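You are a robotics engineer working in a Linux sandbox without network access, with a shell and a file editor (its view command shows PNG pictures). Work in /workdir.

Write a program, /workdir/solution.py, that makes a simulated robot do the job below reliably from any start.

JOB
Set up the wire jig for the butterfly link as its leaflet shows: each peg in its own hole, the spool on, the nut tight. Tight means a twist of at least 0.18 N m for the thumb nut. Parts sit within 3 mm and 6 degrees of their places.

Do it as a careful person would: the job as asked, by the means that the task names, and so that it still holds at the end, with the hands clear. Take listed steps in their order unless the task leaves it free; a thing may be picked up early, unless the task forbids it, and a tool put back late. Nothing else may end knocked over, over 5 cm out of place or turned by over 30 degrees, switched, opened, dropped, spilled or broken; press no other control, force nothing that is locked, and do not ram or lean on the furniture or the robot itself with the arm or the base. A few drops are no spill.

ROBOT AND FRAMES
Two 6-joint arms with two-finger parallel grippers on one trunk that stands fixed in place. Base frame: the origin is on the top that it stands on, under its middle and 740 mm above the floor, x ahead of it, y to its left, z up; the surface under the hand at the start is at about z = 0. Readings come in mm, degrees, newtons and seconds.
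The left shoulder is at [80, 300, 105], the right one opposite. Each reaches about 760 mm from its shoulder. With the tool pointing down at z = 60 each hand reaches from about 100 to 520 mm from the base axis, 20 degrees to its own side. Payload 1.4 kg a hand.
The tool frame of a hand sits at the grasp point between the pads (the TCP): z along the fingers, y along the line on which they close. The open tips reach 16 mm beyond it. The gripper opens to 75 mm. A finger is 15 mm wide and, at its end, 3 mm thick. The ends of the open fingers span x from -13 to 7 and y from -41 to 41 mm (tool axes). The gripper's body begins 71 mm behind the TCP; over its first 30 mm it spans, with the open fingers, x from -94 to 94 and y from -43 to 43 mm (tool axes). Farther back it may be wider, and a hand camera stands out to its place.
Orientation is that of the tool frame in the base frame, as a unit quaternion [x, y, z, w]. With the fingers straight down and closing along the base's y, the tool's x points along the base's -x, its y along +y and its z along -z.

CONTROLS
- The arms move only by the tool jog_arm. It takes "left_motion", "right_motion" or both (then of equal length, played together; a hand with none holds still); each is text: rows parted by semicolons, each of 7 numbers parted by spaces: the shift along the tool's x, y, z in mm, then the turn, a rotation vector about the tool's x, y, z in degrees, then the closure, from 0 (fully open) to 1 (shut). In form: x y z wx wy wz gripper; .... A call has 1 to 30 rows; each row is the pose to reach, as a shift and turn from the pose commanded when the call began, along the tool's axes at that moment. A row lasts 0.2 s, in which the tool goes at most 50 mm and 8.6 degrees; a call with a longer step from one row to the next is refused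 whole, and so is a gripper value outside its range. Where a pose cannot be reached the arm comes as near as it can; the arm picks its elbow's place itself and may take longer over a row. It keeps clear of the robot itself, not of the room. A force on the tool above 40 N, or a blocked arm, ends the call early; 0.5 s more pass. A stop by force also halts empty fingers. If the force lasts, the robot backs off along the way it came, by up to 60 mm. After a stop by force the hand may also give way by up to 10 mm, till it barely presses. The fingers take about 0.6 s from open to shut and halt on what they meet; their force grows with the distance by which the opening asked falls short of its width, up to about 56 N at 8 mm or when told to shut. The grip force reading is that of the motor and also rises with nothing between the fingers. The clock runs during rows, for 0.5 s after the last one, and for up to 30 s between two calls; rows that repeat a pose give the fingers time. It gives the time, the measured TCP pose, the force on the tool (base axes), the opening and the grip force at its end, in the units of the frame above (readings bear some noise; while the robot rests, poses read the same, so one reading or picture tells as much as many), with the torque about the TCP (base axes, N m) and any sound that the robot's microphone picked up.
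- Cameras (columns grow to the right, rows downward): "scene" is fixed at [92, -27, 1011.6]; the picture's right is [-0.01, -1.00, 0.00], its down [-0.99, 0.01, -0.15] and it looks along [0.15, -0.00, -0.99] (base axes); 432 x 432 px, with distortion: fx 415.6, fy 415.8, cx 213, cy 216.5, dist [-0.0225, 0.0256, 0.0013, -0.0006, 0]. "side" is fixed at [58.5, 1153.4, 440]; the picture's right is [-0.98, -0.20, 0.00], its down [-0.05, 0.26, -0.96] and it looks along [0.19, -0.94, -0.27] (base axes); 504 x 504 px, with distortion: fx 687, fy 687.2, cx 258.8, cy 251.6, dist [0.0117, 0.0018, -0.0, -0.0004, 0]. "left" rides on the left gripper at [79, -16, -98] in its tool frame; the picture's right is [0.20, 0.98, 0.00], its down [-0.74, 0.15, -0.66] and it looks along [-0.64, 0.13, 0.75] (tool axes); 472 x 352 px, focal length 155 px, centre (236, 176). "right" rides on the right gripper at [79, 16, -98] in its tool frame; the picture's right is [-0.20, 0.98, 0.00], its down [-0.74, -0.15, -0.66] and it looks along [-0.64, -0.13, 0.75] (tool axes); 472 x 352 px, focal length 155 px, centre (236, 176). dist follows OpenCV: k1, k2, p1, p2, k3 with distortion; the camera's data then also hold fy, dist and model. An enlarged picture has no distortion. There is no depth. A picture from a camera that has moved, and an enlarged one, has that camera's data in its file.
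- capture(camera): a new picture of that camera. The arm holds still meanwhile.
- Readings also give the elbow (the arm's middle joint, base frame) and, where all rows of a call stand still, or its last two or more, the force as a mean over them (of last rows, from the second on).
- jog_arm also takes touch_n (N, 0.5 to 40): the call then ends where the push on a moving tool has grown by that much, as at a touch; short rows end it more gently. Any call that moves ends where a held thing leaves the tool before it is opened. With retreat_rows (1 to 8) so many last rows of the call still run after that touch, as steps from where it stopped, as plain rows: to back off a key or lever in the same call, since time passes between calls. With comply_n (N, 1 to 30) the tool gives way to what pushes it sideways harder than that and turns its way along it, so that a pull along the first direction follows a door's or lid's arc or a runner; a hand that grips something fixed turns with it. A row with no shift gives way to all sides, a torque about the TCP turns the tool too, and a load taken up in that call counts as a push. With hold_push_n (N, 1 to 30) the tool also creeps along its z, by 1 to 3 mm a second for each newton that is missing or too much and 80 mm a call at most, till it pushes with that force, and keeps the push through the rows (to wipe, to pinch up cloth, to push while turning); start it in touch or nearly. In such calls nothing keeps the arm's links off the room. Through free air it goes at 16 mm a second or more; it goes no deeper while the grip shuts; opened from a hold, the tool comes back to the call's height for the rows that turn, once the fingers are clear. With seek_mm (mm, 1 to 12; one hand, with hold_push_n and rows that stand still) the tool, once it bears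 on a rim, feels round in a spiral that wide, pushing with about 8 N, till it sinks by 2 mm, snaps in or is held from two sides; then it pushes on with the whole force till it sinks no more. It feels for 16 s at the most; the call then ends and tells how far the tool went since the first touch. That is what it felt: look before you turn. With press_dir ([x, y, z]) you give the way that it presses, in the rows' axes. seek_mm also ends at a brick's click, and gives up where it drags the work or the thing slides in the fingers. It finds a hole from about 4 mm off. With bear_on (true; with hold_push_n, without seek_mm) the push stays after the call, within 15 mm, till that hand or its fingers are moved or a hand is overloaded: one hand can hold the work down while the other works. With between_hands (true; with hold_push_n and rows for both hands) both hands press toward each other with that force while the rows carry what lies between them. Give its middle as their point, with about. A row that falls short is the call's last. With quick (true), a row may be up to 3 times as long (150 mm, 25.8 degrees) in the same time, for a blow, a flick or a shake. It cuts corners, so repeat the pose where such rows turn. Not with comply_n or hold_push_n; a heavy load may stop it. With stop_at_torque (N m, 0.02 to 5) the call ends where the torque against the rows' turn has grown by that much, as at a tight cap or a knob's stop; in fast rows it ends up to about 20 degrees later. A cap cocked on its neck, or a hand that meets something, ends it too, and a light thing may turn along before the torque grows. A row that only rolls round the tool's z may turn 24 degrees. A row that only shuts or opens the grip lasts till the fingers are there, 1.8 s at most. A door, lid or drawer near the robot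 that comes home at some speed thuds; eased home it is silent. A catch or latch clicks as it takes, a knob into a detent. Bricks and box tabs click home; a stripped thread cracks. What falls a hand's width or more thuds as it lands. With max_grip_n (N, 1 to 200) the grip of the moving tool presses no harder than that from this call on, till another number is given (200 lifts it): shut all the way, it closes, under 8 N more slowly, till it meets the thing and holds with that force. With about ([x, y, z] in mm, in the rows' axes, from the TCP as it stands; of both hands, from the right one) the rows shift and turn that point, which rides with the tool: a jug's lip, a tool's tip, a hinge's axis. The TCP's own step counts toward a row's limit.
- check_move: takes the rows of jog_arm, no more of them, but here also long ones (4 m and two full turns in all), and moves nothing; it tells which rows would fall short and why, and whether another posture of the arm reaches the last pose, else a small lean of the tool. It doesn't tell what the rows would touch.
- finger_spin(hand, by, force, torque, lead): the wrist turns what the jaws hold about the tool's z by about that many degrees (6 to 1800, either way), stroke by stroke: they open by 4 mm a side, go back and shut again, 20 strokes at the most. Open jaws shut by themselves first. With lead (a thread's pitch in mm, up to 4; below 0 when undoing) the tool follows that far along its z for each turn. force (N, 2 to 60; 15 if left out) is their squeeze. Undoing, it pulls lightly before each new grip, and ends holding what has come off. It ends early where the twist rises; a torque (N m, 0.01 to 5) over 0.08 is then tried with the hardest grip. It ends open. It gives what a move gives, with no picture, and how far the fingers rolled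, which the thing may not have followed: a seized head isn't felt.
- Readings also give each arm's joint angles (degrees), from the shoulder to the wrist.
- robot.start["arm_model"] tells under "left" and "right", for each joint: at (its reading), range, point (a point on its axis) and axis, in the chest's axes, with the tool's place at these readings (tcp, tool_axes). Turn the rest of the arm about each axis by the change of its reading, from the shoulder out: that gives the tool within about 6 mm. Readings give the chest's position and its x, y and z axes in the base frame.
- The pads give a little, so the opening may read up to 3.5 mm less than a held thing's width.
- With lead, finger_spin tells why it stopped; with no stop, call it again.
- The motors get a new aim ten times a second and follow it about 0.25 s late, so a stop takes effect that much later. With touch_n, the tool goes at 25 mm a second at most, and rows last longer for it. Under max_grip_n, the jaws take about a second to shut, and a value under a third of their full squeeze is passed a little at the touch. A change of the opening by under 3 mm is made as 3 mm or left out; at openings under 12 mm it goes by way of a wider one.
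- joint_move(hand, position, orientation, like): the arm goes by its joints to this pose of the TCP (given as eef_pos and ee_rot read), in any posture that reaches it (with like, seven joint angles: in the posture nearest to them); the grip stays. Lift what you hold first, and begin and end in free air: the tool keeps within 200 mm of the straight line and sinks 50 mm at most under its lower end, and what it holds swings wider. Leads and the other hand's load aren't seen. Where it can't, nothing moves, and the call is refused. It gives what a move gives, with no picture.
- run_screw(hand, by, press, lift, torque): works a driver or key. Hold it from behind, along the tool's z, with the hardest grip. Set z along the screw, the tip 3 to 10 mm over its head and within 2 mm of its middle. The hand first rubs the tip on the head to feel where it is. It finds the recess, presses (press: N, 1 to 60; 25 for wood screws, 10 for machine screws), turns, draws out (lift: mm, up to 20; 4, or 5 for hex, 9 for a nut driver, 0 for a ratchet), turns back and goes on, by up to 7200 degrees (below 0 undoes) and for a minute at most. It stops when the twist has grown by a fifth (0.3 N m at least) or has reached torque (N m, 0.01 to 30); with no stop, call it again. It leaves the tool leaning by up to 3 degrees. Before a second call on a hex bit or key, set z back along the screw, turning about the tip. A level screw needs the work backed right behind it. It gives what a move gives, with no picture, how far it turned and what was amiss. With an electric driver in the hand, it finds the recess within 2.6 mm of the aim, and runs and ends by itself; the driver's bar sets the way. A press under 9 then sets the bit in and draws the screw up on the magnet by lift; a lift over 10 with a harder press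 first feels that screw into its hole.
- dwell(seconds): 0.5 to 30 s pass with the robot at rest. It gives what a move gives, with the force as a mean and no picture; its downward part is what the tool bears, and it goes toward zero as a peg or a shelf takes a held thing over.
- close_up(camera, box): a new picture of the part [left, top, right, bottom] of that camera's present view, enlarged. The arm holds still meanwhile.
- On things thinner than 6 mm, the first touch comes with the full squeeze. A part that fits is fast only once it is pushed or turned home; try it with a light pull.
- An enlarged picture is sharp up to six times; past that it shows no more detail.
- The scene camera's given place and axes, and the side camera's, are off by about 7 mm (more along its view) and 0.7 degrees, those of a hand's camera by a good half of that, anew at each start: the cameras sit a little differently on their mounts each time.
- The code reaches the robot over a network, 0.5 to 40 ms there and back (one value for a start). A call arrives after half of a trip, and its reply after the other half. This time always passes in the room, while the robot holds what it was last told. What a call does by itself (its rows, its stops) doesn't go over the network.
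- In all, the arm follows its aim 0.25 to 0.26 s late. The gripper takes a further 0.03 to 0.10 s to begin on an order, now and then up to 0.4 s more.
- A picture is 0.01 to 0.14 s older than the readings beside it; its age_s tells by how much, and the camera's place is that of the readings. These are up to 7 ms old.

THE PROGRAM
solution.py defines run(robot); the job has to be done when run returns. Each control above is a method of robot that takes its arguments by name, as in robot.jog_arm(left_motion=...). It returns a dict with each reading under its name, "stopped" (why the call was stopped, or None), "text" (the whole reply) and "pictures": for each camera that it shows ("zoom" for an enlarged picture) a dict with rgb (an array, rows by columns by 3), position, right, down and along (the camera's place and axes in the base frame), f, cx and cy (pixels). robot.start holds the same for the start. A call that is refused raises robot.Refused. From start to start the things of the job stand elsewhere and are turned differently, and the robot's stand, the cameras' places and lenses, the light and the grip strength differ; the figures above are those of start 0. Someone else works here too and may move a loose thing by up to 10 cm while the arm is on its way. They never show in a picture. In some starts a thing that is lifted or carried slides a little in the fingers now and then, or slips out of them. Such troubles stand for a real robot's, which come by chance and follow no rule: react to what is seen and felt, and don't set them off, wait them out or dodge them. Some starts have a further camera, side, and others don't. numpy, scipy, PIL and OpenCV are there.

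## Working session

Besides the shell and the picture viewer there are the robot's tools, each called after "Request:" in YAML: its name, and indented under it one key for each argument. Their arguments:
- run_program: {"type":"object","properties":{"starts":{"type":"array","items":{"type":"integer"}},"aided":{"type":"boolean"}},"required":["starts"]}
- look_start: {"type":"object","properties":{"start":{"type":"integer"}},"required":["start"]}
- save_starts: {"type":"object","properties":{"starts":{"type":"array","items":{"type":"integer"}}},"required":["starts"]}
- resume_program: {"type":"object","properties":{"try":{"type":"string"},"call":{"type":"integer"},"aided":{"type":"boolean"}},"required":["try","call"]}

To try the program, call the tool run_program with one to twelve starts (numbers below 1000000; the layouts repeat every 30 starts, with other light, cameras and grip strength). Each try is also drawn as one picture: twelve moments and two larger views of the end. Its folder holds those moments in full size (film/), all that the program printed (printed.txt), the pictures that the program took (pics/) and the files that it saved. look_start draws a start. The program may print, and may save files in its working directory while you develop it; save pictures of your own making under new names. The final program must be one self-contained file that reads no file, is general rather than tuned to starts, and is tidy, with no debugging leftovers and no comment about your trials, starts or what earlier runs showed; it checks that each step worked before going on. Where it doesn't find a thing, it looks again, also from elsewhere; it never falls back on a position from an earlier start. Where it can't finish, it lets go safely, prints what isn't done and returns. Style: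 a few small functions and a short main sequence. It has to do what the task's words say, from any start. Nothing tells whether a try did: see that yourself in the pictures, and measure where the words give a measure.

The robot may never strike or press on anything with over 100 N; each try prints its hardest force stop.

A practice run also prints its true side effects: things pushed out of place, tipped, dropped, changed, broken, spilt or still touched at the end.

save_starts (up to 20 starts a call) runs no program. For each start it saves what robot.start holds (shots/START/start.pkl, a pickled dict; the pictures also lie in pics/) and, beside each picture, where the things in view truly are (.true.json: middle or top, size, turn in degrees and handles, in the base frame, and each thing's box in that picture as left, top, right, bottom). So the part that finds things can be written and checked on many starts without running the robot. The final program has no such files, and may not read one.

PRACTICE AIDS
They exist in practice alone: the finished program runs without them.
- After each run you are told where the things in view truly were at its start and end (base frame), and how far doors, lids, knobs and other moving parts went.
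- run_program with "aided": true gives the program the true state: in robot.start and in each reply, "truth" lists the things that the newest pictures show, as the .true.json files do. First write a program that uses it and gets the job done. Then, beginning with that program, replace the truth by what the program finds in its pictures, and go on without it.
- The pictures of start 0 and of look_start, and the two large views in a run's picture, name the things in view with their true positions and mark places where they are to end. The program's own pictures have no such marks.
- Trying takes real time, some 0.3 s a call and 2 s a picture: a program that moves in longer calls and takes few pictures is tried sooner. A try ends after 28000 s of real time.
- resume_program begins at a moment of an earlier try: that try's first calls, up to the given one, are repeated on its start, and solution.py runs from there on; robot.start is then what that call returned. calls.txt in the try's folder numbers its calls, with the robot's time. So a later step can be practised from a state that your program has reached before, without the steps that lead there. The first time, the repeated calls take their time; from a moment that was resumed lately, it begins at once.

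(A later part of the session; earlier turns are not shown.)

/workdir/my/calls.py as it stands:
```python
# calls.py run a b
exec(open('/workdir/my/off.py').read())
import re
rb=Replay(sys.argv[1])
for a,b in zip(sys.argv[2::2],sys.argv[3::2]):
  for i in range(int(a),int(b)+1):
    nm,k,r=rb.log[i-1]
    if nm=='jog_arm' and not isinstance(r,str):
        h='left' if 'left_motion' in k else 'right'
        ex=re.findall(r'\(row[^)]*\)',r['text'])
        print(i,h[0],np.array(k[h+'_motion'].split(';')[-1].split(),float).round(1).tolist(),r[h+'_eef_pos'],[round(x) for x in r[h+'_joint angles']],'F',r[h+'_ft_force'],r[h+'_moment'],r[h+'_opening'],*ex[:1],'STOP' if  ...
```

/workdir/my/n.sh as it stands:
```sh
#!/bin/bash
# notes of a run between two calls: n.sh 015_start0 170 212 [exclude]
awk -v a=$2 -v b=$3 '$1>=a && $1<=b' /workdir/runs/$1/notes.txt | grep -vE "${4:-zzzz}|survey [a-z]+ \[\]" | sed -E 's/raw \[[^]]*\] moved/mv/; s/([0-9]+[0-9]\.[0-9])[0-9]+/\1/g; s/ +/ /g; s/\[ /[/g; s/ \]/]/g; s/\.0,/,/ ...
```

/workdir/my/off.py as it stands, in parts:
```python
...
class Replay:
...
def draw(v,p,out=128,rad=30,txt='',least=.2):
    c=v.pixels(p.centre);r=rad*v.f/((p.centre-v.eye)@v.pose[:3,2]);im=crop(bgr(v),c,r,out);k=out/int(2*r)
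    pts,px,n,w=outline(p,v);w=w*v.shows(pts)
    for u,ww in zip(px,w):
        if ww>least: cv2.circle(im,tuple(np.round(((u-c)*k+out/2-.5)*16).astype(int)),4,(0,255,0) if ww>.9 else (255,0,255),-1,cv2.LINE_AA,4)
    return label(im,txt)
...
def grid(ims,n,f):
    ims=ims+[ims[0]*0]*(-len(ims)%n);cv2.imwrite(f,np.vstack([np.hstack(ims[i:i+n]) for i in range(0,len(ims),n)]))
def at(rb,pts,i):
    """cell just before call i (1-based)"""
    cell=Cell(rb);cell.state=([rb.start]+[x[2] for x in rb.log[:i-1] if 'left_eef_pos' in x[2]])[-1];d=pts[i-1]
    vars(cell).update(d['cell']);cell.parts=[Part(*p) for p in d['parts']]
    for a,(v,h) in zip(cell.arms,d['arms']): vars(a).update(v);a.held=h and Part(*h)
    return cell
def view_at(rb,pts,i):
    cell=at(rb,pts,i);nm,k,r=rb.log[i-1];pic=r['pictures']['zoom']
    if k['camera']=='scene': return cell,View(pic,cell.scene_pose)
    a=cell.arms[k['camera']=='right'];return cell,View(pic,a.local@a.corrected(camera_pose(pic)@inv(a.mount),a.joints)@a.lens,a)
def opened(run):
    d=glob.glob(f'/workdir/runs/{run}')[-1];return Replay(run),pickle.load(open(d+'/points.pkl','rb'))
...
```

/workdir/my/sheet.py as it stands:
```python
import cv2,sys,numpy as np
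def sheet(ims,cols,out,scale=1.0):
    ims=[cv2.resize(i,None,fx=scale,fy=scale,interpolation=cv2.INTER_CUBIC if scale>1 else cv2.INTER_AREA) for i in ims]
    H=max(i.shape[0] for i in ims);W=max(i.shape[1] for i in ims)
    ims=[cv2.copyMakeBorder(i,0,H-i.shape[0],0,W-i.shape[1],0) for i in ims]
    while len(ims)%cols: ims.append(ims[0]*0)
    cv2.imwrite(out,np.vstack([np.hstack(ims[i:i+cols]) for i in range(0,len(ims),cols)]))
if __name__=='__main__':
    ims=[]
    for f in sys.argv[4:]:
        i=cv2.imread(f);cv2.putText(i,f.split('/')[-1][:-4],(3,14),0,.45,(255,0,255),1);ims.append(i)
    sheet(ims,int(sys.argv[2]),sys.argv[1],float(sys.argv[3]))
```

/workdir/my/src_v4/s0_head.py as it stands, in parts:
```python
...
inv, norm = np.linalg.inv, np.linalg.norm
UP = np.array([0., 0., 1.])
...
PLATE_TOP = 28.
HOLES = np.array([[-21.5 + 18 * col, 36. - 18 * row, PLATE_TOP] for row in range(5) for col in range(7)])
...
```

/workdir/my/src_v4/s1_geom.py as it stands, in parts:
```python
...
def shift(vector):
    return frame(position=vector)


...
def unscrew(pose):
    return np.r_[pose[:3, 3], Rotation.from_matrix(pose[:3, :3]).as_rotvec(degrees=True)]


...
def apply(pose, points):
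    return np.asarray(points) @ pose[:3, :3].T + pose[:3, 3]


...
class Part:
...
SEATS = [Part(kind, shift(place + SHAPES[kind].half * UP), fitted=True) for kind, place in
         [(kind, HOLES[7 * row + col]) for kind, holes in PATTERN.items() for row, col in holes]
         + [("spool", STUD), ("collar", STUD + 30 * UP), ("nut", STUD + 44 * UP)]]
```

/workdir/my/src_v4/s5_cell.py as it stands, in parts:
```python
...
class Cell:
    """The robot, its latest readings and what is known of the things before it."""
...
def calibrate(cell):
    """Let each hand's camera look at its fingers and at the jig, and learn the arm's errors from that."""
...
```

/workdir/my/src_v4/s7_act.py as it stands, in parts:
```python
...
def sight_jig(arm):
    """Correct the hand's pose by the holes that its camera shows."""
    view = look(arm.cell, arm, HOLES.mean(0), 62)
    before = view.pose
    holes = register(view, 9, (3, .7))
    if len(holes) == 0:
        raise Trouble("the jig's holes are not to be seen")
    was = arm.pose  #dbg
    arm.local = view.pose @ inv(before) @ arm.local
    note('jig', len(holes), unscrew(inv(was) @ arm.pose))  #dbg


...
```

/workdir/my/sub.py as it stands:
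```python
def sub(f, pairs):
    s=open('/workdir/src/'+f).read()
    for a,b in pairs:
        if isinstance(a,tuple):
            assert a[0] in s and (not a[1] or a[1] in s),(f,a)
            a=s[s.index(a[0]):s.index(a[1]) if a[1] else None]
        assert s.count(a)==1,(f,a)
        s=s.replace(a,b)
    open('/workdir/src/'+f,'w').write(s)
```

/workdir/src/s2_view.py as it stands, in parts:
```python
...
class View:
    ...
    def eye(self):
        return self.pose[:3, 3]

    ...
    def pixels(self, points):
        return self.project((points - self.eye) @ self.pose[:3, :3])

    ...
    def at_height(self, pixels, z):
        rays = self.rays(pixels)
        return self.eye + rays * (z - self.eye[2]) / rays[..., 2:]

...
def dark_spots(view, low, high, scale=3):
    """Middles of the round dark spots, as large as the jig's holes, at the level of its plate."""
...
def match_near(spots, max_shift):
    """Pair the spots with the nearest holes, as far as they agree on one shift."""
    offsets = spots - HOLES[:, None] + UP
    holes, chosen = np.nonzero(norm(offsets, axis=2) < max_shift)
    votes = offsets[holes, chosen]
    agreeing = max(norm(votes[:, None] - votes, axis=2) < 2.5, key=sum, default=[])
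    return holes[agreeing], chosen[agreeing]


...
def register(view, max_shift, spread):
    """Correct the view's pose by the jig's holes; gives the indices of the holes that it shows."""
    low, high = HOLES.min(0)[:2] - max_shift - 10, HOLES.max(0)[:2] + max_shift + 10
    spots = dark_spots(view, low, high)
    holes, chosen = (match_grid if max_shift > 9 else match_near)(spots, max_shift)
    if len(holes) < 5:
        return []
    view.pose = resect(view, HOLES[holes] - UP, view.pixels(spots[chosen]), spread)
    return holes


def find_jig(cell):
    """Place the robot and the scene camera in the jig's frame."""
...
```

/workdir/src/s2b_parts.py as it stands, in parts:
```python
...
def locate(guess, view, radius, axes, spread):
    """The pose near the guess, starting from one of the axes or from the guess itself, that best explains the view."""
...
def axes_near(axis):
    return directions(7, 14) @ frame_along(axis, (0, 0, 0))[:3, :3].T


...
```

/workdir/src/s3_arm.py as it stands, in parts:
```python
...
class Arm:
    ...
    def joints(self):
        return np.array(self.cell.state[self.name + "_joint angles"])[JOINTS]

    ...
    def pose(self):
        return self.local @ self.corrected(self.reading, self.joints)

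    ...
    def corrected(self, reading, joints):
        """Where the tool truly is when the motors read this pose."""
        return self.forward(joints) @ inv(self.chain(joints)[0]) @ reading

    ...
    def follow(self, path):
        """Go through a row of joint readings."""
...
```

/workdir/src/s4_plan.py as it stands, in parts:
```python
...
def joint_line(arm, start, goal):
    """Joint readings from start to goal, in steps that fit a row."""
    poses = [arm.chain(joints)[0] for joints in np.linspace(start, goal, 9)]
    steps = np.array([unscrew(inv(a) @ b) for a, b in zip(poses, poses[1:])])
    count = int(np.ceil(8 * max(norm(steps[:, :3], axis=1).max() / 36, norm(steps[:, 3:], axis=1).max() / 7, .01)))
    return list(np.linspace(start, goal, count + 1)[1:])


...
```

```bash
cd /workdir && python3 my/calls.py 019_start14 596 604 698 716 | cut -c1-260; python3 - <<'EOF'
exec(open('/workdir/my/off.py').read())
rb,pts=opened('019_start19');ims=[]
for i in (585,589,605):
    c,v=view_at(rb,pts,i);seat=SEATS[-1]
    for up in (0,4):
        p=locate(Part('nut',shift(up*UP)@seat.pose),v,10,axes_near(UP),[3]*6);ims.append(draw(v,p,160,28,f'{p.score:.2f}'));print(i,up,p.centre-seat.centre,p.score)
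grid(ims,6,'my/a.png')
EOF
```

```text
596 l [0.0, 0.0, 0.0, 0.0, 0.0, 0.0, 0.5] [185.7, 360.5, 70.9] [-53, -46, 0, 147, 64, 54, -65] F [-0.7, 0.6, 0.6] [-0.03, 0.02, -0.02] 39.8 
597 l [14.6, 0.5, 22.9, -1.2, 0.5, -1.5, 0.5] [188.0, 360.6, 44.0] [-51, -47, 0, 154, 56, 56, -61] F [-0.2, 0.6, 0.6] [0.01, 0.0, -0.03] 39.8 
599 l [-0.6, -0.8, 0.3, 0.0, 0.0, 0.0, 0.5] [188.5, 359.9, 43.8] [-51, -47, 0, 154, 56, 56, -60] F [-0.6, 2.0, 1.2] [-0.01, -0.01, -0.03] 39.8 
600 l [9.6, -0.0, 13.0, 1.2, -0.3, 0.6, 0.5] [188.4, 359.9, 39.9] [-51, -47, 0, 154, 55, 56, -60] F [-0.1, 0.6, 0.7] [-0.01, 0.03, -0.03] 39.8 (row 1: the arm would meet the robot's body; short by 4.0 mm and 0.0 degrees) 
601 l [7.1, 0.0, 10.0, 1.3, -0.3, 0.7, 0.5] [188.7, 360.3, 40.0] [-51, -47, 0, 154, 55, 56, -60] F [0.0, 1.4, 1.8] [0.01, 0.04, 0.02] 39.8 (row 1: the arm would meet the robot's body; short by 6.0 mm and 1.0 degrees) 
602 l [7.3, -0.5, 10.0, 1.2, -0.3, 0.6, 0.5] [188.7, 360.3, 40.0] [-51, -47, 0, 154, 55, 56, -60] F [-0.2, 0.5, 1.2] [-0.01, 0.01, -0.02] 39.8 (row 1: the arm would meet the robot's body; short by 6.0 mm and 1.0 degrees) 
603 l [7.3, -0.5, 10.0, 1.2, -0.3, 0.6, 0.5] [188.7, 360.3, 40.0] [-51, -47, 0, 154, 55, 56, -60] F [-0.7, 0.7, 1.3] [-0.01, 0.01, -0.06] 39.8 (row 1: the arm would meet the robot's body; short by 6.0 mm and 1.0 degrees) 
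604 l [7.3, -0.5, 10.0, 1.2, -0.3, 0.6, 0.5] [188.7, 360.3, 40.0] [-51, -47, 0, 154, 55, 56, -60] F [-0.5, -0.1, 0.6] [0.0, 0.0, -0.02] 39.8 (row 1: the arm would meet the robot's body; short by 7.0 mm and 1.0 degrees) 
698 r [0.0, 0.0, 0.0, 0.0, 0.0, 0.0, 0.5] [380.4, 222.4, 67.6] [54, 59, 0, 36, 46, 68, -25] F [-2.3, -1.7, -1.3] [-0.03, 0.05, -0.03] 39.8 
699 r [11.9, -8.7, 16.5, 0.8, -0.8, -0.9, 0.5] [387.1, 225.5, 45.7] [54, 59, 0, 42, 40, 68, -26] F [0.7, 2.5, 1.1] [-0.03, 0.03, 0.0] 39.8 
700 r [-0.5, -1.6, -1.3, 0.0, 0.0, 0.0, 0.5] [387.8, 224.9, 45.9] [54, 59, 0, 42, 40, 68, -26] F [0.6, -0.3, 0.1] [-0.03, 0.01, -0.04] 39.8 
701 r [-0.7, -1.1, -0.9, 0.0, 0.0, 0.0, 0.5] [392.2, 227.9, 53.0] [54, 60, 0, 40, 40, 68, -26] F [-2.4, -3.3, 0.0] [0.05, 0.0, 0.03] 39.8 
702 r [6.3, 2.9, 1.4, -0.4, 0.9, 0.1, 0.5] [390.3, 224.5, 47.3] [54, 59, 0, 41, 40, 68, -27] F [-1.3, -2.7, -1.1] [0.04, 0.01, -0.03] 39.8 
704 r [0.6, 1.2, -1.7, -1.0, 1.6, 0.3, 0.5] [389.6, 223.1, 48.8] [54, 62, 0, 35, 45, 68, -27] F [-3.8, -3.2, -0.8] [0.0, -0.02, 0.01] 39.8 
705 r [11.6, 0.6, 12.6, -0.3, 0.3, -0.0, 0.5] [386.7, 219.7, 29.4] [54, 62, 0, 38, 44, 68, -27] F [-2.5, -3.2, 0.6] [-0.06, -0.04, -0.03] 39.8 
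706 r [-3.1, -1.7, 0.5, 0.0, 0.0, 0.0, 0.5] [391.0, 225.3, 33.4] [54, 64, 0, 35, 44, 68, -27] F [-2.7, -2.9, 0.2] [-0.01, -0.02, -0.04] 39.8 
707 r [2.0, 1.2, -0.2, 0.0, 0.0, 0.0, 0.5] [389.2, 223.0, 29.3] [54, 63, 0, 37, 44, 68, -27] F [2.0, 2.2, 2.6] [-0.04, -0.05, -0.04] 39.8 
708 r [-1.2, -0.0, -1.2, 0.0, 0.0, 0.0, 0.5] [389.5, 223.0, 29.5] [54, 63, 0, 36, 44, 68, -27] F [-1.8, -0.3, -0.3] [0.03, -0.03, 0.01] 39.8 
709 r [-1.1, 0.2, -1.1, 0.0, 0.0, 0.0, 0.5] [388.8, 223.6, 30.3] [54, 63, 0, 36, 44, 68, -27] F [-1.8, -1.4, -1.0] [0.02, -0.02, -0.06] 39.8 
711 r [-0.7, 0.5, -1.9, 0.0, 0.0, 0.0, 0.5] [389.1, 224.1, 32.8] [54, 63, 0, 36, 44, 68, -27] F [1.6, 1.9, 0.7] [0.01, -0.05, -0.02] 39.8 
712 r [0.8, 0.7, -0.9, 0.0, 0.0, 0.0, 0.5] [386.6, 220.9, 30.2] [54, 62, 0, 37, 44, 68, -27] F [2.5, 3.6, 0.0] [0.0, 0.02, -0.02] 39.8 
713 r [-2.3, -1.0, -0.7, 0.0, 0.0, 0.0, 0.5] [389.6, 223.5, 38.0] [54, 63, 0, 36, 44, 68, -27] F [-2.6, -2.0, 0.0] [-0.01, -0.01, 0.01] 39.8 
714 r [3.0, 1.1, 2.0, 0.0, 0.0, 0.0, 0.5] [386.4, 220.1, 30.4] [54, 63, 0, 37, 44, 68, -27] F [1.7, 2.0, 0.9] [-0.03, 0.04, -0.02] 39.8 
715 r [-2.6, -1.0, -0.2, 0.0, 0.0, 0.0, 0.5] [389.9, 225.2, 37.5] [54, 63, 0, 35, 45, 68, -27] F [-2.6, -2.9, -0.2] [0.03, 0.0, -0.02] 39.8 
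716 r [0.0, 0.0, 0.0, 0.0, 0.0, 0.0, 1.0] [389.5, 225.2, 37.6] [54, 63, 0, 35, 44, 68, -27] F [1.6, 1.6, 5.6] [-0.06, -0.04, -0.04] 23.0 
585 0 [ 0.19 -1.24  9.05] 1.5219057595758563
585 4 [ 0.2  -1.32  9.2 ] 1.63640818157702
589 0 [  0.29 -14.42   4.89] 1.3025165928042828
589 4 [-0.78 -8.05 -2.39] 0.7987704659094361
605 0 [ 0.51 -1.18  7.96] 1.7308753548535458
605 4 [ 0.57 -1.23  8.08] 1.8354242810907895
```

View /workdir/my/a.png

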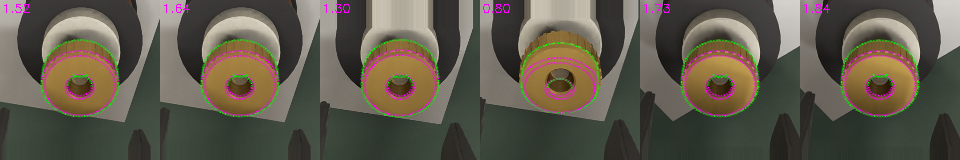

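```bash
cd /workdir && my/n.sh 019_start19 580 609 'survey|still|down' | cut -c1-120; cat > my/t30.py <<'EOF'
exec(open('/workdir/my/off.py').read())
R=[];J=[]
for d in sorted(glob.glob('/workdir/runs/01[89]_*')):
    run=d.split('/')[-1];rb=Replay(run);last=rb.start
    for i,(nm,k,r) in enumerate(rb.log):
        if isinstance(r,str) or 'left_eef_pos' not in r: continue
        if nm=='jog_arm' and 'touch_n' in k:
            h='left' if 'left_motion' in k else 'right';row=np.array(k[h+'_motion'].split(';')[-1].split(),float)
            if not row[3:6].any() and norm(row[:3])<5:
                cmd=Rotation.from_quat(last[h+'_ee_rot']).apply(row[:3]);got=np.subtract(r[h+'_eef_pos'],last[h+'_eef_pos'])
                R.append((r[h+'_joint angles'][3],norm(got-cmd),got@cmd/(cmd@cmd),int(run.split('start')[1])))
        last=r
    first=True
    for i,n in rb.notes:
        if n.startswith('jig ') and 'moved' not in n:
            v=np.array(n[n.index('[')+1:-1].split(),float)
            if norm(v[:3])>5: J.append((run,i,n))
R=np.array(R)
for lo in range(30,150,15):
    m=(R[:,0]>=lo)&(R[:,0]<lo+15)
    if m.any(): print(lo,m.sum(),np.percentile(R[m,1],[50,90,100]),np.percentile(R[m,2],[10,50,90]))
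for s in np.unique(R[:,3]): m=R[:,3]==s;print(int(s),m.sum(),np.percentile(R[m,1],[50,90,100]),end='; ')
print()
for j in J: print(*j)
EOF
python3 my/t30.py
```

```text
580 jig 21 [0.31 -1 -1.12 0.03 -0.07 0.27]
581 held [2.63 -0.14 12.8] mv [1.01 0.11 0.89] axis [-0.06 -0.02 -1.] turned 2.19 score 1.28 open 23.2
581 gap [0.24 -0.95 8.12] [0.34 0.7 9.9]
584 jig 22 [-0.06 0.22 0.33 -0.01 -0.05 -0.12]
585 SEATED nut [-0.01 -0 7.06] 0.80 1.52
588 jig 5 [6.29 -1.5 1.82 1.06 0.38 0.51]
589 SEATED nut [-2.41 -0.47 -20.2] 2.06 1.30
589 TROUBLE the nut is not on the stud
591 jig moved [-0.05 0.12 0 0 0 -0.04]
604 jig 15 [-4.45 -3.74 -1.91 0.88 -0.32 0.39]
605 SEATED nut [-0.39 -0.53 6.17] 0.74 1.73
608 jig 14 [-2.66 -3.96 -2.25 0.51 -0.58 0.31]
609 SEATED nut [-0.08 -0.12 6.46] 0.76 1.71
30 18 [3.95 6.37 7.54] [0.52 2.42 3.36]
45 82 [1.67 4.19 6.09] [0.37 1.42 2.64]
60 302 [1.1  2.44 5.55] [0.18 0.86 1.97]
75 409 [1.08 2.32 3.88] [0.19 0.73 1.64]
90 274 [1.09 2.14 3.55] [0.23 0.72 1.33]
105 249 [0.85 1.59 8.24] [0.18 0.86 1.58]
120 224 [0.83 1.45 2.37] [0.13 0.85 1.55]
135 95 [0.84 1.57 4.3 ] [0.13 0.78 1.51]
4 151 [0.97 1.9  3.67]; 5 226 [0.94 2.08 3.52]; 8 121 [1.07 2.57 4.76]; 10 134 [1.11 2.14 5.45]; 11 82 [0.91 1.94 3.47]; 12 107 [1.05 2.41 5.68]; 13 137 [0.94 2.29 5.55]; 14 135 [0.98 2.57 7.54]; 15 104 [0.99 2.24 4.57]; 16 168 [1.09 2.31 8.24]; 17 116 [1.14 2.23 4.65]; 18 100 [0.94 2.13 3.51]; 19 102 [1.1  2.26 3.88]; 
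018_start12 146 jig 32 [-2.23 -5.26 -0.81  0.19 -0.85 -0.2 ]
018_start12 586 jig 14 [-4.81 -2.13 -3.06  0.18 -0.61 -0.43]
018_start12 606 jig 23 [-3.08 -2.7  -3.12  0.21 -0.88  0.06]
018_start16 946 jig 8 [ 0.53  0.6  -5.7   0.21  1.26  0.96]
018_start16 960 jig 15 [-1.32 -3.27  3.65 -0.79 -0.44 -0.4 ]
019_start10 613 jig 18 [-3.85 -3.87 -2.06  0.23 -1.02 -0.03]
019_start19 413 jig 22 [ 3.08 -3.44  1.96 -0.35 -0.42  0.87]
019_start19 462 jig 21 [-2.35 -8.21 -3.16 -0.    0.05 -0.07]
019_start19 514 jig 14 [-6.65 -0.45 -1.89  0.05 -0.66 -0.14]
019_start19 566 jig 22 [-6.33 -0.69 -0.96  0.19 -0.5  -0.11]
019_start19 588 jig 5 [ 6.29 -1.5   1.82  1.06  0.38  0.51]
019_start19 604 jig 15 [-4.45 -3.74 -1.91  0.88 -0.32  0.39]
019_start19 608 jig 14 [-2.66 -3.96 -2.25  0.51 -0.58  0.31]
```

```bash
cd /workdir && cat > my/t31.py <<'EOF'
exec(open('/workdir/my/off.py').read())
for run in sys.argv[1:]:
    rb,pts=opened(run)
    c=at(rb,pts,100)
    for a in c.arms: print(a.name,a.offsets,unscrew(a.tool_error),a.stand_error,unscrew(inv(a.mount)@a.lens))
    for i,n in rb.notes:
        if n.startswith('jig moved'): print(i,n)
        elif n.startswith('jig '):
            c,v=view_at(rb,pts,i);a=v.arm
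            if np.allclose(a.local,np.eye(4)):
                p0=v.pose;px=None;h=register(v,9,(3,.7));px=v.pixels(HOLES[h]);v.pose=p0;off=(v.at_height(px,PLATE_TOP)-HOLES[h])
                print(i,a.name[0],a.joints.round(),n,off.mean(0)[:2],norm(off,axis=1).max().round(1))
EOF
python3 my/t31.py 019_start19
```

```text
left [-0.28 -0.44  1.78 -0.46  0.01 -0.14] [-0.71  0.62 -0.25 -0.01  0.29 -0.06] [ 4.59 -0.15  1.75] [ 1.32 -4.66  4.3   0.07  0.18  0.6 ]
right [-0.82  0.19  1.88 -1.49 -1.36 -3.18] [-1.36  0.2  -0.02 -0.07  0.43 -0.11] [1.15 1.73 6.62] [ 3.39  0.25 -3.32  0.32 -0.02  0.11]
39 jig moved [ 0.01  0.01  0.    0.    0.   -0.01]
97 r [48. 30. 78. 70. 92. -3.] jig 29 [-2.28 -3.18  0.69 -0.17 -0.16  0.75] [ 0.86 -3.48] 4.6
137 r [44. 34. 71. 72. 92. -3.] jig 32 [-1.82 -2.89 -0.11 -0.08 -0.33  0.75] [ 1.14 -3.48] 4.5
185 l [50. 32. 76. 71. 90. -6.] jig 23 [-3.67  0.83  0.46 -0.11 -0.37  0.18] [-1.85 -3.28] 4.1
233 r [44. 17. 97. 64. 92. 16.] jig 22 [-3.39  0.88 -0.29 -0.3  -0.25  0.42] [ 3.81 -2.58] 5.4
275 r [42. 29. 80. 70. 92. 96.] jig 22 [-2.54  3.42 -0.16  0.13 -0.16  0.81] [ 1.18 -3.65] 4.6
320 r [42. 15. 99. 54. 90. -2.] jig 24 [-2.42 -1.95  0.15 -0.17 -0.26  0.48] [ 2.08 -3.21] 4.7
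367 r [ 56.  29.  79.  70.  91. -13.] jig 20 [-1.8  -3.7   1.83 -0.36 -0.21  0.6 ] [ 0.56 -2.38] 3.3
413 r [ 58.  12. 103.  63.  90. -91.] jig 22 [ 3.08 -3.44  1.96 -0.35 -0.42  0.87] [ 1.08 -4.39] 5.8
462 l [ 25.  11.  99.  64.  70. 101.] jig 21 [-2.35 -8.21 -3.16 -0.    0.05 -0.07] [ 2.5  -7.95] 8.9
514 l [38. 30. 69. 81. 90. 22.] jig 14 [-6.65 -0.45 -1.89  0.05 -0.66 -0.14] [-1.57 -8.47] 9.3
566 l [38. 27. 73. 77. 90. 24.] jig 22 [-6.33 -0.69 -0.96  0.19 -0.5  -0.11] [-1.71 -7.82] 8.6
588 l [38. 28. 70. 80. 90. 24.] jig 5 [ 6.29 -1.5   1.82  1.06  0.38  0.51] [-3.09  7.87] 8.6
591 jig moved [-0.05  0.12  0.    0.    0.   -0.04]
604 l [35. 22. 79. 78. 90. 64.] jig 15 [-4.45 -3.74 -1.91  0.88 -0.32  0.39] [-0.66 -7.37] 8.0
608 l [34. 23. 78. 78. 90. 65.] jig 14 [-2.66 -3.96 -2.25  0.51 -0.58  0.31] [-1.06 -6.05] 6.8
703 jig moved [ 0.2  -0.17  0.    0.    0.    0.34]
```

```bash
cd /workdir && cat > my/t32.py <<'EOF'
exec(open('/workdir/my/off.py').read())
for run in sys.argv[1:]:
    rb,pts=opened(run);cell=Cell(rb);keep=[]
    _f=fit_errors
    def fit_errors(c,s): keep[:]=s;_f(c,s)
    for arm in cell.arms: arm.follow(joint_line(arm, arm.joints, arm.parked))
    find_jig(cell);calibrate(cell);fit_errors=_f
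    print(run)
    for v in keep:
        p=v.arm.corrected(v.reading,v.joints)@v.arm.lens;px=v.pixels(HOLES);t=v.pose;v.pose=p;off=(v.at_height(px,PLATE_TOP)-HOLES).mean(0)[:2]
        print(v.arm.name,v.joints.round(),unscrew(inv(p@inv(v.arm.lens))@t@inv(v.arm.lens)),off)
EOF
python3 my/t32.py 019_start19 019_start18; python3 my/t31.py 019_start18 019_start10| cut -c1-130
```

```text
019_start19
left [54. 20. 77. 66. 90. -0.] [ 0.3   0.45 -0.36  0.08 -0.36  0.38] [-0.21 -0.75]
left [ 47.  25.  67.  75.  68. -63.] [-0.09  0.03 -1.25  0.18  0.37 -0.69] [0.49 0.63]
left [ 61.  24.  70.  75. 110.  62.] [0.06 0.3  1.76 0.15 0.07 1.34] [-0.07  0.95]
left [ 60.   0. 104.  42. 104.  21.] [ 0.92 -0.5   0.11 -0.06  0.41 -0.17] [0.48 2.68]
left [ 52.  20.  72.  65.  81. -24.] [-2.22 -0.07  0.09 -0.56 -0.34 -0.47] [-2.73 -2.23]
right [47. 25. 68. 79. 90. -0.] [ 0.71 -0.11 -0.48  0.07 -0.2   0.53] [-0.21 -0.01]
right [ 48.  18.  78.  76. 104.  60.] [ 0.16 -0.3   0.26  0.23  0.33 -0.5 ] [-1.02  0.89]
right [ 47.  17.  79.  75.  80. -56.] [-0.13 -0.34  0.58  0.06  0.2   1.46] [-0.35  0.02]
right [ 40. -11. 116.  42.  78. -20.] [ 0.29  0.44 -0.47 -0.04  0.34 -0.56] [-1.26  0.53]
right [45. 21. 73. 72. 94. 25.] [-2.08  0.42  0.1  -0.47 -0.72 -0.4 ] [ 3.07 -2.37]
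019_start18
left [58. 26. 68. 79. 90.  1.] [ 0.21 -0.33  0.14  0.18 -0.27  0.01] [-0.46  0.63]
left [ 55.  22.  72.  78.  77. -56.] [-0.27  0.27  0.2   0.09  0.24 -0.08] [ 0.19 -0.2 ]
left [ 57.  21.  74.  77. 102.  61.] [-0.35 -0.17  0.11 -0.02  0.07  0.11] [-0.14 -0.18]
left [ 62.  -8. 113.  41. 102.  25.] [ 0.16  0.37 -0.1  -0.11  0.27  0.14] [1.2  0.07]
left [ 58.  25.  67.  75.  87. -18.] [ 0.13 -0.11 -0.35 -0.18 -0.37 -0.08] [-0.77 -0.13]
right [52. 23. 71. 78. 90.  0.] [ 0.26  0.5   0.07 -0.08 -0.43  0.14] [ 0.96 -0.06]
right [ 56.  13.  84.  72. 102.  61.] [0.05 0.2  0.8  0.22 0.15 0.07] [0.01 0.61]
right [ 53.  13.  83.  72.  78. -57.] [-0.42 -0.3  -0.28  0.08  0.18  0.12] [ 0.23 -0.42]
right [ 47. -15. 118.  42.  76. -20.] [ 0.33  0.17 -0.25 -0.21  0.3  -0.45] [-0.88  1.16]
right [53. 16. 79. 70. 92. 24.] [-0.36 -0.61 -0.3  -0.01 -0.28  0.02] [-0.3  -1.16]
left [ 0.2  -0.07  0.8   0.11 -0.01 -5.31] [-1.31  0.06  0.23 -0.15 -0.06  0.09] [ 3.69 -1.88  1.07] [-1.61  1.41 -1.2   0.15  0.2
right [ 0.4   0.21  1.34  2.24  0.85 -2.08] [-1.45 -0.04 -1.04 -0.   -0.01 -0.05] [13.97  0.83  1.98] [ 2.59  2.32  3.33  0.32 -0.
39 jig moved [ 0.03  0.04  0.    0.    0.   -0.02]
95 r [55. 27. 82. 68. 90. -2.] jig 28 [-1.71 -1.07 -0.07 -0.09 -0.16  0.04] [ 0.64 -2.02] 2.3
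138 r [52. 33. 74. 69. 89. -6.] jig 33 [-1.45 -1.24  0.49  0.02 -0.14  0.1 ] [ 0.13 -1.89] 2.1
187 l [56. 21. 92. 66. 90.  7.] jig 20 [-1.86  0.08  0.58  0.34 -0.22 -0.03] [-1.74 -0.43] 2.2
231 l [61. 24. 88. 47. 91.  6.] jig 29 [ 0.4   2.76  1.63  0.21  0.33 -0.  ] [ 1.56 -1.63] 3.1
278 r [57. 34. 71. 70. 89. -0.] jig 27 [-1.24 -1.1   1.13 -0.05 -0.12 -0.03] [ 0.2  -1.33] 1.7
322 l [56. 33. 73. 63. 89.  1.] jig 24 [ 0.34  1.41  1.19  0.21 -0.08  0.01] [ 0.94 -1.  ] 1.8
371 r [ 65.  20.  92.  63.  89. -37.] jig 21 [-0.67 -2.32  1.4  -0.12 -0.07 -0.04] [ 0.24 -1.7 ] 2.2
416 r [ 48.   6. 110.  59.  89. 102.] jig 20 [-0.3   3.73 -0.03  0.06 -0.24  0.31] [ 0.84 -3.71] 4.0
462 l [43.  7. 98. 74. 90. 54.] jig 22 [-1.96 -0.75 -1.58  0.38 -0.29 -0.27] [-2.91 -3.52] 5.6
508 l [42.  8. 99. 73. 90. 56.] jig 22 [-1.52 -1.31 -1.84  0.49 -0.42 -0.15] [-3.61 -3.27] 6.1
550 l [ 42.   6. 100.  73.  91.  68.] jig 22 [ 0.3  -1.65 -2.25  0.51 -0.24 -0.02] [-3.66 -1.48] 5.3
570 l [ 42.   6. 100.  74.  90.  64.] jig 23 [-0.3  -1.52 -2.04  0.54 -0.44 -0.16] [-3.69 -2.51] 5.8
659 jig moved [0.39 0.14 0.   0.   0.   0.07]
left [-0.08 -0.39  1.22 -4.37  0.22  0.34] [-1.12 -0.03 -0.12  0.02  0.48  0.  ] [-14.26  -0.02   1.5 ] [-5.47 -0.25 -3.49  0.09  
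right [-0.59  0.06  0.29 -1.08 -0.3  -0.71] [-1.75  0.43 -1.57 -0.04  0.16 -0.07] [-2.88  2.42 -0.45] [-0.65 -2.05  5.    0.05 -0.
40 jig moved [ 0. -0.  0.  0.  0. -0.]
92 r [45. 18. 96. 67. 90. -2.] jig 29 [-1.26 -3.06  0.03 -0.14 -0.17  0.67] [-0.98 -3.01] 4.0
141 r [41. 23. 89. 68. 91. -5.] jig 33 [-1.06 -0.94 -0.05 -0.22 -0.17  0.42] [ 0.63 -1.42] 2.1
186 r [50. 22. 91. 68. 90. 33.] jig 30 [-1.77 -0.97  0.54  0.05  0.14  0.55] [-0.48 -0.96] 1.7
230 r [ 38.   8. 109.  64.  90.   6.] jig 24 [-1.08 -1.02 -1.35 -0.25 -0.16  0.67] [ 0.88 -3.23] 4.6
278 r [46. 25. 86. 69. 90.  1.] jig 27 [-0.92 -1.88  0.71 -0.19 -0.08  0.32] [-0.41 -1.43] 2.0
331 r [ 37.   5. 111.  54.  91.   6.] jig 24 [-0.99 -1.93 -0.02 -0.28 -0.06  0.47] [-0.46 -2.16] 2.8
375 r [ 56.  13. 102.  65.  90. -29.] jig 21 [-0.13 -2.26  0.85 -0.19 -0.2   0.43] [-0.59 -1.46] 2.1
476 l [ 65.  40.  62.  72.  83. -38.] jig 19 [ 2.18  0.87  1.47  0.19  0.33 -0.03] [ 3.03 -0.84] 4.4
524 r [56. 24. 76. 70. 92. 10.] jig 19 [ 0.14 -1.54  2.29 -0.14  0.27  0.05] [-0.57  0.29] 1.4
566 jig moved [-0.11  0.1   0.    0.    0.   -0.01]
585 r [  62.   22.   80.   79.   90. -103.] jig 21 [ 2.2   0.26  1.88 -0.68 -0.32  1.19] [-1.35  0.48] 2.4
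613 l [45. 23. 79. 83. 92. 81.] jig 18 [-3.85 -3.87 -2.06  0.23 -1.02 -0.03] [-0.61 -7.25] 7.8
659 l [47. 27. 74. 83. 92. 49.] jig 22 [-4.46 -1.38 -1.53 -0.08 -0.95  0.12] [-1.67 -6.16] 7.1
680 r [ 62.  24.  76.  80.  90. -88.] jig 21 [ 1.02 -0.65  2.95 -0.68  0.2   0.76] [-0.59 -0.28] 1.7
758 jig moved [ 0.33 -0.2   0.    0.    0.    0.26]
773 l [45. 24. 76. 83. 90. 60.] jig 22 [-3.84 -1.11 -1.85  0.08 -1.18  0.62] [-0.19 -5.39] 6.6
777 l [45. 25. 76. 83. 90. 61.] jig 22 [-2.59 -2.55 -1.46  0.12 -1.17  0.39] [-1.76 -4.77] 6.0
818 jig moved [-0.01 -0.07  0.    0.    0.    0.  ]
```

```bash
cd /workdir && cat > /tmp/e.py <<'EOF'
exec(open('/workdir/my/sub.py').read())
sub('s2_view.py',[
('''    """Pair the spots with the nearest holes, as far as they agree on one shift."""''','''    """Pair the spots with holes nearby, by the shift on which most of them agree; a smaller shift is likelier."""'''),
('''    agreeing = max(norm(votes[:, None] - votes, axis=2) < 2.5, key=sum, default=[])
''','''    agreeing = max(norm(votes[:, None] - votes, axis=2) < 2.5, key=lambda same: same.sum() - .15 * norm(votes[same].mean(0)), default=[])
'''),
('max_shift > 9 else','max_shift > 15 else')])
sub('s7_act.py',[('register(view, 9, (3, .7))','register(view, 14, (3, .7))')])
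EOF
python3 /tmp/e.py; cat > my/t33.py <<'EOF'
exec(open('/workdir/my/off.py').read())
for run in sys.argv[1:]:
    rb,pts=opened(run);mar=[]
    for i,n in rb.notes:
        if n.startswith('jig ') and 'moved' not in n:
            c,v=view_at(rb,pts,i);a=v.arm;b=v.pose
            spots=dark_spots(v,HOLES.min(0)[:2]-24,HOLES.max(0)[:2]+24)
            h=register(v,14,(3,.7));d=unscrew(inv(a.pose)@v.pose@inv(b)@a.pose);old=np.array(n[n.index('[')+1:-1].split(),float)
            if norm(d-old)>.7: print(run,i,n,len(h),d)
            hh,ch=match_near(spots,14);s=spots-(spots[ch]-HOLES[hh]).mean(0)
            alias=max((cKDTree(HOLES[:,:2]).query(s[:,:2]+o)[0]<2.5).sum() for o in((18,0),(-18,0),(0,18),(0,-18)))
            mar.append(len(h)-alias)
    print(run,np.unique(mar,return_counts=True))
EOF
python3 my/t33.py 019_start19 019_start10 019_start14
```

```text
019_start19 588 jig 5 [ 6.29 -1.5   1.82  1.06  0.38  0.51] 22 [-6.75 -1.75 -1.93  0.39 -1.18  0.08]
019_start19 (array([0, 1, 2, 3, 4]), array([10, 10, 15, 10,  3]))
019_start10 (array([0, 1, 2, 3, 4]), array([ 4, 14, 17,  6,  8]))
019_start14 (array([1, 2, 3, 4]), array([15, 21,  6,  7]))
```

```bash
cd /workdir && my/n.sh 019_start8 222 300 'survey|still' | cut -c1-160; python3 my/calls.py 019_start5 606 640 | cut -c1-200
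```

```text
223 sight blue [281.3 44.9 19.2] raw 20.2 moved [-1.44 -0.08 -0.61] tilt 0.15 turned 0.02 score 1.50
224 closing [0.07 -0.32 0.37] [0.17 -0 -0.99]
226 held [-2.42 -0.69 11.9] mv [-2.99 -0.69 -0.45] axis [0.56 0.01 -0.83] turned 24.4 score 1.06 open 12.9
230 held [-3.09 -0.5 13.0] mv [-0.67 0.19 1.11] axis [0.58 0.01 -0.81] turned 1.27 score 1.03 open 12.9
235 jig 20 [1.42 -2.56 2.72 -0.55 0.2 0.71]
236 down [1.75 1.95 3.79] lag 1.05 [-1.1 0.41 0.1]
237 down [0.43 0.37 3.19] lag 2.96 [-0.7 -0.6 -0.1]
238 down [0.03 -0.14 1.77] lag 4.04 [-0.2 0.5 1.5]
239 down [0.65 -0.76 0.5] lag 4.53 [-0.1 0.3 0.3]
240 jig 17 [0.26 -0.13 -0.04 0.14 -0.16 0.01]
241 down [0.23 0.26 5.41] lag 0.00 [0.7 -0.5 0.1]
242 down [0.47 0.17 1.86] lag 0.00 [0.3 0.1 1.1]
243 down [0.47 0.09 -0.14] lag 0.00 [1.79 -1.31 0.6]
244 down [0.99 0.86 2.62] lag 2.62 [0.09 -1 2.7]
245 down [1.92 1.95 2.21] lag 4.83 [-1.4 0.21 3.5]
246 down [2.69 3.15 1.97] lag 6.80 [-0.21 -1.9 4.8]
248 jig 17 [-0.95 0.38 -0.9 0.13 0.1 -0.33]
249 held [-3.6 -0.54 13.7] mv [-0.51 -0.04 0.74] axis [0.58 0 -0.81] turned 0.54 score 1.00 open 12.9
249 gap [2 2.03 5.87] [1.1 -0.31 0.9]
249 BLOCKED [2 2.03 -5.13]
250 seek [5.78 -1.57 -8.] [-3.09 1.12 9.8]
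251 jig 20 [2.7 -0.7 0.19 0.06 0.45 0.06]
252 held [-4 -0.66 14.2] mv [-0.39 -0.13 0.49] axis [0.58 -0.01 -0.82] turned 0.64 score 1.02 open 12.9
252 gap [7 0.82 4.12] [-3.09 1.12 9.8]
255 held [-4.56 -0.63 15.0] mv [-0.56 0.04 0.78] axis [0.59 0 -0.81] turned 0.79 score 1.06 open 12.9
258 jig 19 [0.13 -2.34 0.59 -0.35 0.19 0.59]
259 down [-0.48 1.4 5.75] lag 1.36 [0 0.1 0.5]
260 down [0.2 0.89 2.94] lag 1.05 [-0.2 0.5 -0.1]
261 down [-0.98 -0.21 0.96] lag 1.58 [1.21 0.99 -0.1]
262 jig 19 [1.66 -0.35 1.68 -0.08 0.08 0.31]
263 down [0.97 0.47 6.35] lag 0.25 [1 0.29 0.6]
264 down [0.98 0.09 3.7] lag 0.10 [2.5 -0.21 -0.1]
265 down [-0.39 -0.17 1.41] lag 0.32 [-0.3 -0.1 1.2]
266 down [-0.87 0.19 0.27] lag 0.68 [0.7 0.4 0.9]
267 down [-0.49 0.22 0.44] lag 0.44 [1.3 -0.01 2.3]
268 down [0.22 0.76 12.0] lag 2.13 [-0.31 -1.1 4.5]
269 down [0.81 1.22 11.8] lag 4.37 [-2.71 -1.79 6.2]
270 down [2.05 2.44 11.1] lag 6.20 [-1.51 -2.29 6.7]
272 jig 17 [-1.02 0.07 -0.65 0.22 0.02 -0.37]
273 held [-4.97 -0.63 15.6] mv [-0.41 -0 0.6] axis [0.59 -0 -0.81] turned 0.26 score 1.01 open 12.9
273 gap [1.28 1.57 3.27] [1.8 -0.51 2.7]
276 jig 14 [-1.31 0.29 0.06 -0.16 -0.18 -0.04]
277 SEATED blue [0.3 0.04 -227.7] 7.82 0.25
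277 TROUBLE the blue is not in its place
280 jig moved [-0.07 -0.02 0 0 0 -0.01]
606 l [-2.1, 0.8, 15.5, 0.4, 0.2, 0.1, 0.5] [8.4, 96.0, 24.1] [124, -10, 0, 139, 52, 100, -94] F [0.1, 0.4, 0.6] [0.03, 0.03, -0.03] 39.0 
608 l [-0.6, 0.5, -0.5, 0.0, 0.0, 0.0, 0.5] [7.6, 96.7, 23.3] [124, -9, 0, 139, 52, 100, -94] F [0.9, 0.0, -0.4] [0.01, 0.02, -0.05] 39.0 
609 l [0.2, 0.5, -1.0, 0.0, 0.0, 0.0, 0.5] [6.7, 95.2, 24.3] [124, -9, 0, 139, 52, 100, -94] F [2.4, 1.4, -0.4] [0.04, -0.01, -0.04] 39.0 
610 l [-0.1, -0.7, -0.3, 0.0, 0.0, 0.0, 0.5] [6.6, 95.3, 24.4] [124, -9, 0, 139, 52, 100, -94] F [2.0, -0.7, -0.3] [0.02, -0.02, 0.0] 39.0 
611 l [0.0, -0.7, -0.2, 0.0, 0.0, 0.0, 0.5] [6.8, 95.1, 25.1] [124, -10, 0, 139, 52, 100, -94] F [-0.3, -0.6, -0.2] [0.0, -0.01, 0.02] 39.0 
612 l [-0.3, -0.8, 0.3, 0.0, 0.0, 0.0, 0.5] [6.8, 95.4, 25.4] [124, -10, 0, 139, 52, 100, -94] F [-0.2, -0.5, -0.2] [0.0, 0.05, 0.0] 39.0 
613 l [0.0, 0.0, 0.0, 0.0, 0.0, 0.0, 1.0] [7.3, 96.7, 24.9] [124, -10, 0, 140, 52, 100, -94] F [-1.2, -0.8, 0.4] [-0.01, 0.0, -0.01] 24.5 
615 l [5.4, 0.1, -29.5, 0.0, 0.0, 0.0, 1.0] [6.5, 95.5, 54.4] [124, -13, 0, 134, 60, 100, -94] F [-0.1, -0.1, -1.0] [-0.01, 0.04, 0.01] 24.5 
616 l [5.4, 0.2, -29.5, 0.0, 0.0, 0.0, 1.0] [6.2, 93.6, 84.2] [124, -14, 0, 128, 67, 100, -94] F [-0.2, 1.6, -0.3] [0.01, 0.03, -0.04] 24.5 
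617 l [5.4, 0.1, -29.5, 0.0, 0.0, 0.0, 1.0] [6.1, 91.8, 115.5] [124, -14, 0, 122, 74, 100, -94] F [-0.2, 0.1, -1.4] [-0.01, 0.05, -0.03] 24.5 
618 l [5.4, 0.1, -29.5, 0.0, 0.0, 0.0, 1.0] [4.9, 91.4, 144.4] [124, -14, 0, 115, 81, 100, -94] F [0.5, 1.4, -0.7] [0.03, 0.0, -0.02] 24.5 
619 l [5.4, 0.2, -29.5, 0.0, 0.0, 0.0, 1.0] [4.0, 89.3, 174.6] [124, -13, 0, 107, 88, 100, -94] F [0.8, 1.3, -2.3] [0.04, 0.0, -0.01] 24.5 
620 l [5.4, 0.2, -29.5, 0.0, 0.0, 0.0, 1.0] [4.1, 89.4, 174.6] [124, -13, 0, 107, 88, 100, -94] F [1.5, 0.1, -1.4] [0.01, 0.01, -0.02] 24.5 (row 1: joint 4 at its end (1 is at the shoulder) 
621 l [5.4, 0.2, -29.5, 0.0, 0.0, 0.0, 1.0] [3.9, 88.9, 175.5] [124, -13, 0, 107, 88, 100, -94] F [0.2, 0.2, -1.5] [0.03, -0.03, 0.01] 24.5 (row 1: joint 4 at its end (1 is at the shoulder) 
622 l [5.4, 0.2, -29.5, 0.0, 0.0, 0.0, 1.0] [3.9, 89.0, 175.7] [124, -13, 0, 107, 88, 100, -94] F [-1.2, -0.4, 0.0] [0.03, 0.0, -0.02] 24.5 (row 1: joint 4 at its end (1 is at the shoulder) 
623 l [5.4, 0.2, -29.5, 0.0, 0.0, 0.0, 1.0] [4.6, 88.5, 176.3] [124, -13, 0, 107, 88, 100, -94] F [-0.2, 0.6, -0.7] [0.02, 0.0, 0.0] 24.5 (row 1: joint 4 at its end (1 is at the shoulder) 
624 l [5.4, 0.2, -29.5, 0.0, 0.0, 0.0, 1.0] [4.0, 88.0, 176.9] [124, -13, 0, 106, 88, 100, -94] F [0.3, 0.3, 0.4] [0.0, 0.03, -0.01] 24.5 (row 1: joint 4 at its end (1 is at the shoulder) 
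625 l [5.4, 0.3, -29.5, 0.0, 0.0, 0.0, 1.0] [4.3, 87.8, 177.1] [124, -13, 0, 106, 88, 100, -94] F [0.2, 0.5, -1.4] [0.03, 0.0, 0.04] 24.5 (row 1: joint 4 at its end (1 is at the shoulder) 
626 l [5.4, 0.4, -29.5, 0.0, 0.0, 0.0, 1.0] [4.6, 87.6, 177.9] [124, -13, 0, 106, 88, 100, -94] F [-0.3, 0.1, -1.1] [0.01, 0.03, -0.01] 24.5 (row 1: joint 4 at its end (1 is at the shoulder) 
627 l [5.5, 0.5, -29.5, 0.0, 0.0, 0.0, 1.0] [3.9, 86.6, 179.2] [124, -13, 0, 106, 88, 100, -94] F [-1.3, 0.1, -1.5] [-0.02, 0.02, -0.01] 24.5 (row 1: joint 4 at its end (1 is at the shoulder) 
628 l [-0.5, -0.0, 2.5, 0.0, 0.0, 0.0, 1.0] [4.6, 87.1, 177.9] [124, -13, 0, 106, 88, 100, -94] F [-0.4, -0.6, -0.1] [0.03, -0.03, 0.03] 24.5 
629 l [-0.5, -0.0, 2.5, 0.0, 0.0, 0.0, 1.0] [5.1, 87.1, 175.7] [123, -13, 0, 107, 87, 100, -94] F [-0.3, -0.5, 0.5] [0.05, -0.01, 0.05] 24.5 
630 l [-0.5, -0.0, 2.5, 0.0, 0.0, 0.0, 1.0] [5.6, 87.5, 172.7] [123, -13, 0, 108, 87, 100, -94] F [-1.0, 0.1, 0.4] [0.0, 0.0, 0.04] 24.5 
631 l [-0.5, -0.0, 2.5, 0.0, 0.0, 0.0, 1.0] [4.9, 87.5, 170.0] [124, -13, 0, 108, 86, 100, -94] F [-1.2, -1.2, 0.5] [-0.01, 0.01, 0.02] 24.5 
632 l [-0.5, -0.0, 2.5, 0.0, 0.0, 0.0, 1.0] [5.4, 87.7, 167.3] [123, -14, 0, 109, 85, 100, -94] F [-1.0, -1.7, 1.3] [0.01, 0.04, -0.02] 24.5 
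633 l [-0.5, -0.0, 2.5, 0.0, 0.0, 0.0, 1.0] [5.0, 87.3, 164.8] [123, -14, 0, 110, 85, 100, -94] F [-1.2, -0.9, 1.2] [0.0, -0.04, 0.0] 24.5 
634 l [-0.5, -0.0, 2.5, 0.0, 0.0, 0.0, 1.0] [5.3, 87.5, 162.1] [123, -14, 0, 110, 84, 100, -94] F [-0.9, -0.9, 0.9] [0.06, 0.02, 0.04] 24.5 
635 l [-0.5, -0.0, 2.5, 0.0, 0.0, 0.0, 1.0] [4.5, 87.6, 159.6] [124, -14, 0, 111, 84, 100, -94] F [-0.2, -0.5, 0.2] [0.01, -0.01, 0.02] 24.5 
636 l [-0.5, -0.0, 2.5, 0.0, 0.0, 0.0, 1.0] [5.3, 87.5, 158.0] [123, -14, 0, 111, 83, 100, -94] F [-1.1, 0.0, 0.5] [-0.01, 0.0, 0.02] 24.5 
637 l [-0.5, -0.0, 2.5, 0.0, 0.0, 0.0, 1.0] [4.9, 87.2, 155.6] [123, -14, 0, 112, 83, 100, -94] F [-0.4, -0.1, 0.1] [0.0, 0.01, 0.02] 24.5 
638 l [-0.5, -0.0, 2.5, 0.0, 0.0, 0.0, 1.0] [4.8, 87.4, 152.6] [123, -14, 0, 113, 82, 100, -94] F [-1.1, 0.0, -0.2] [-0.02, 0.0, 0.01] 24.5 
639 l [-0.5, -0.0, 2.5, 0.0, 0.0, 0.0, 1.0] [4.8, 88.0, 150.0] [124, -14, 0, 113, 82, 100, -94] F [-1.0, -0.8, 0.9] [-0.02, 0.02, 0.01] 24.5 
640 l [-0.5, -0.0, 2.5, 0.0, 0.0, 0.0, 1.0] [4.4, 88.0, 147.1] [124, -14, 0, 114, 81, 100, -94] F [-0.5, -0.3, -0.1] [0.0, 0.02, 0.0] 24.5 
```

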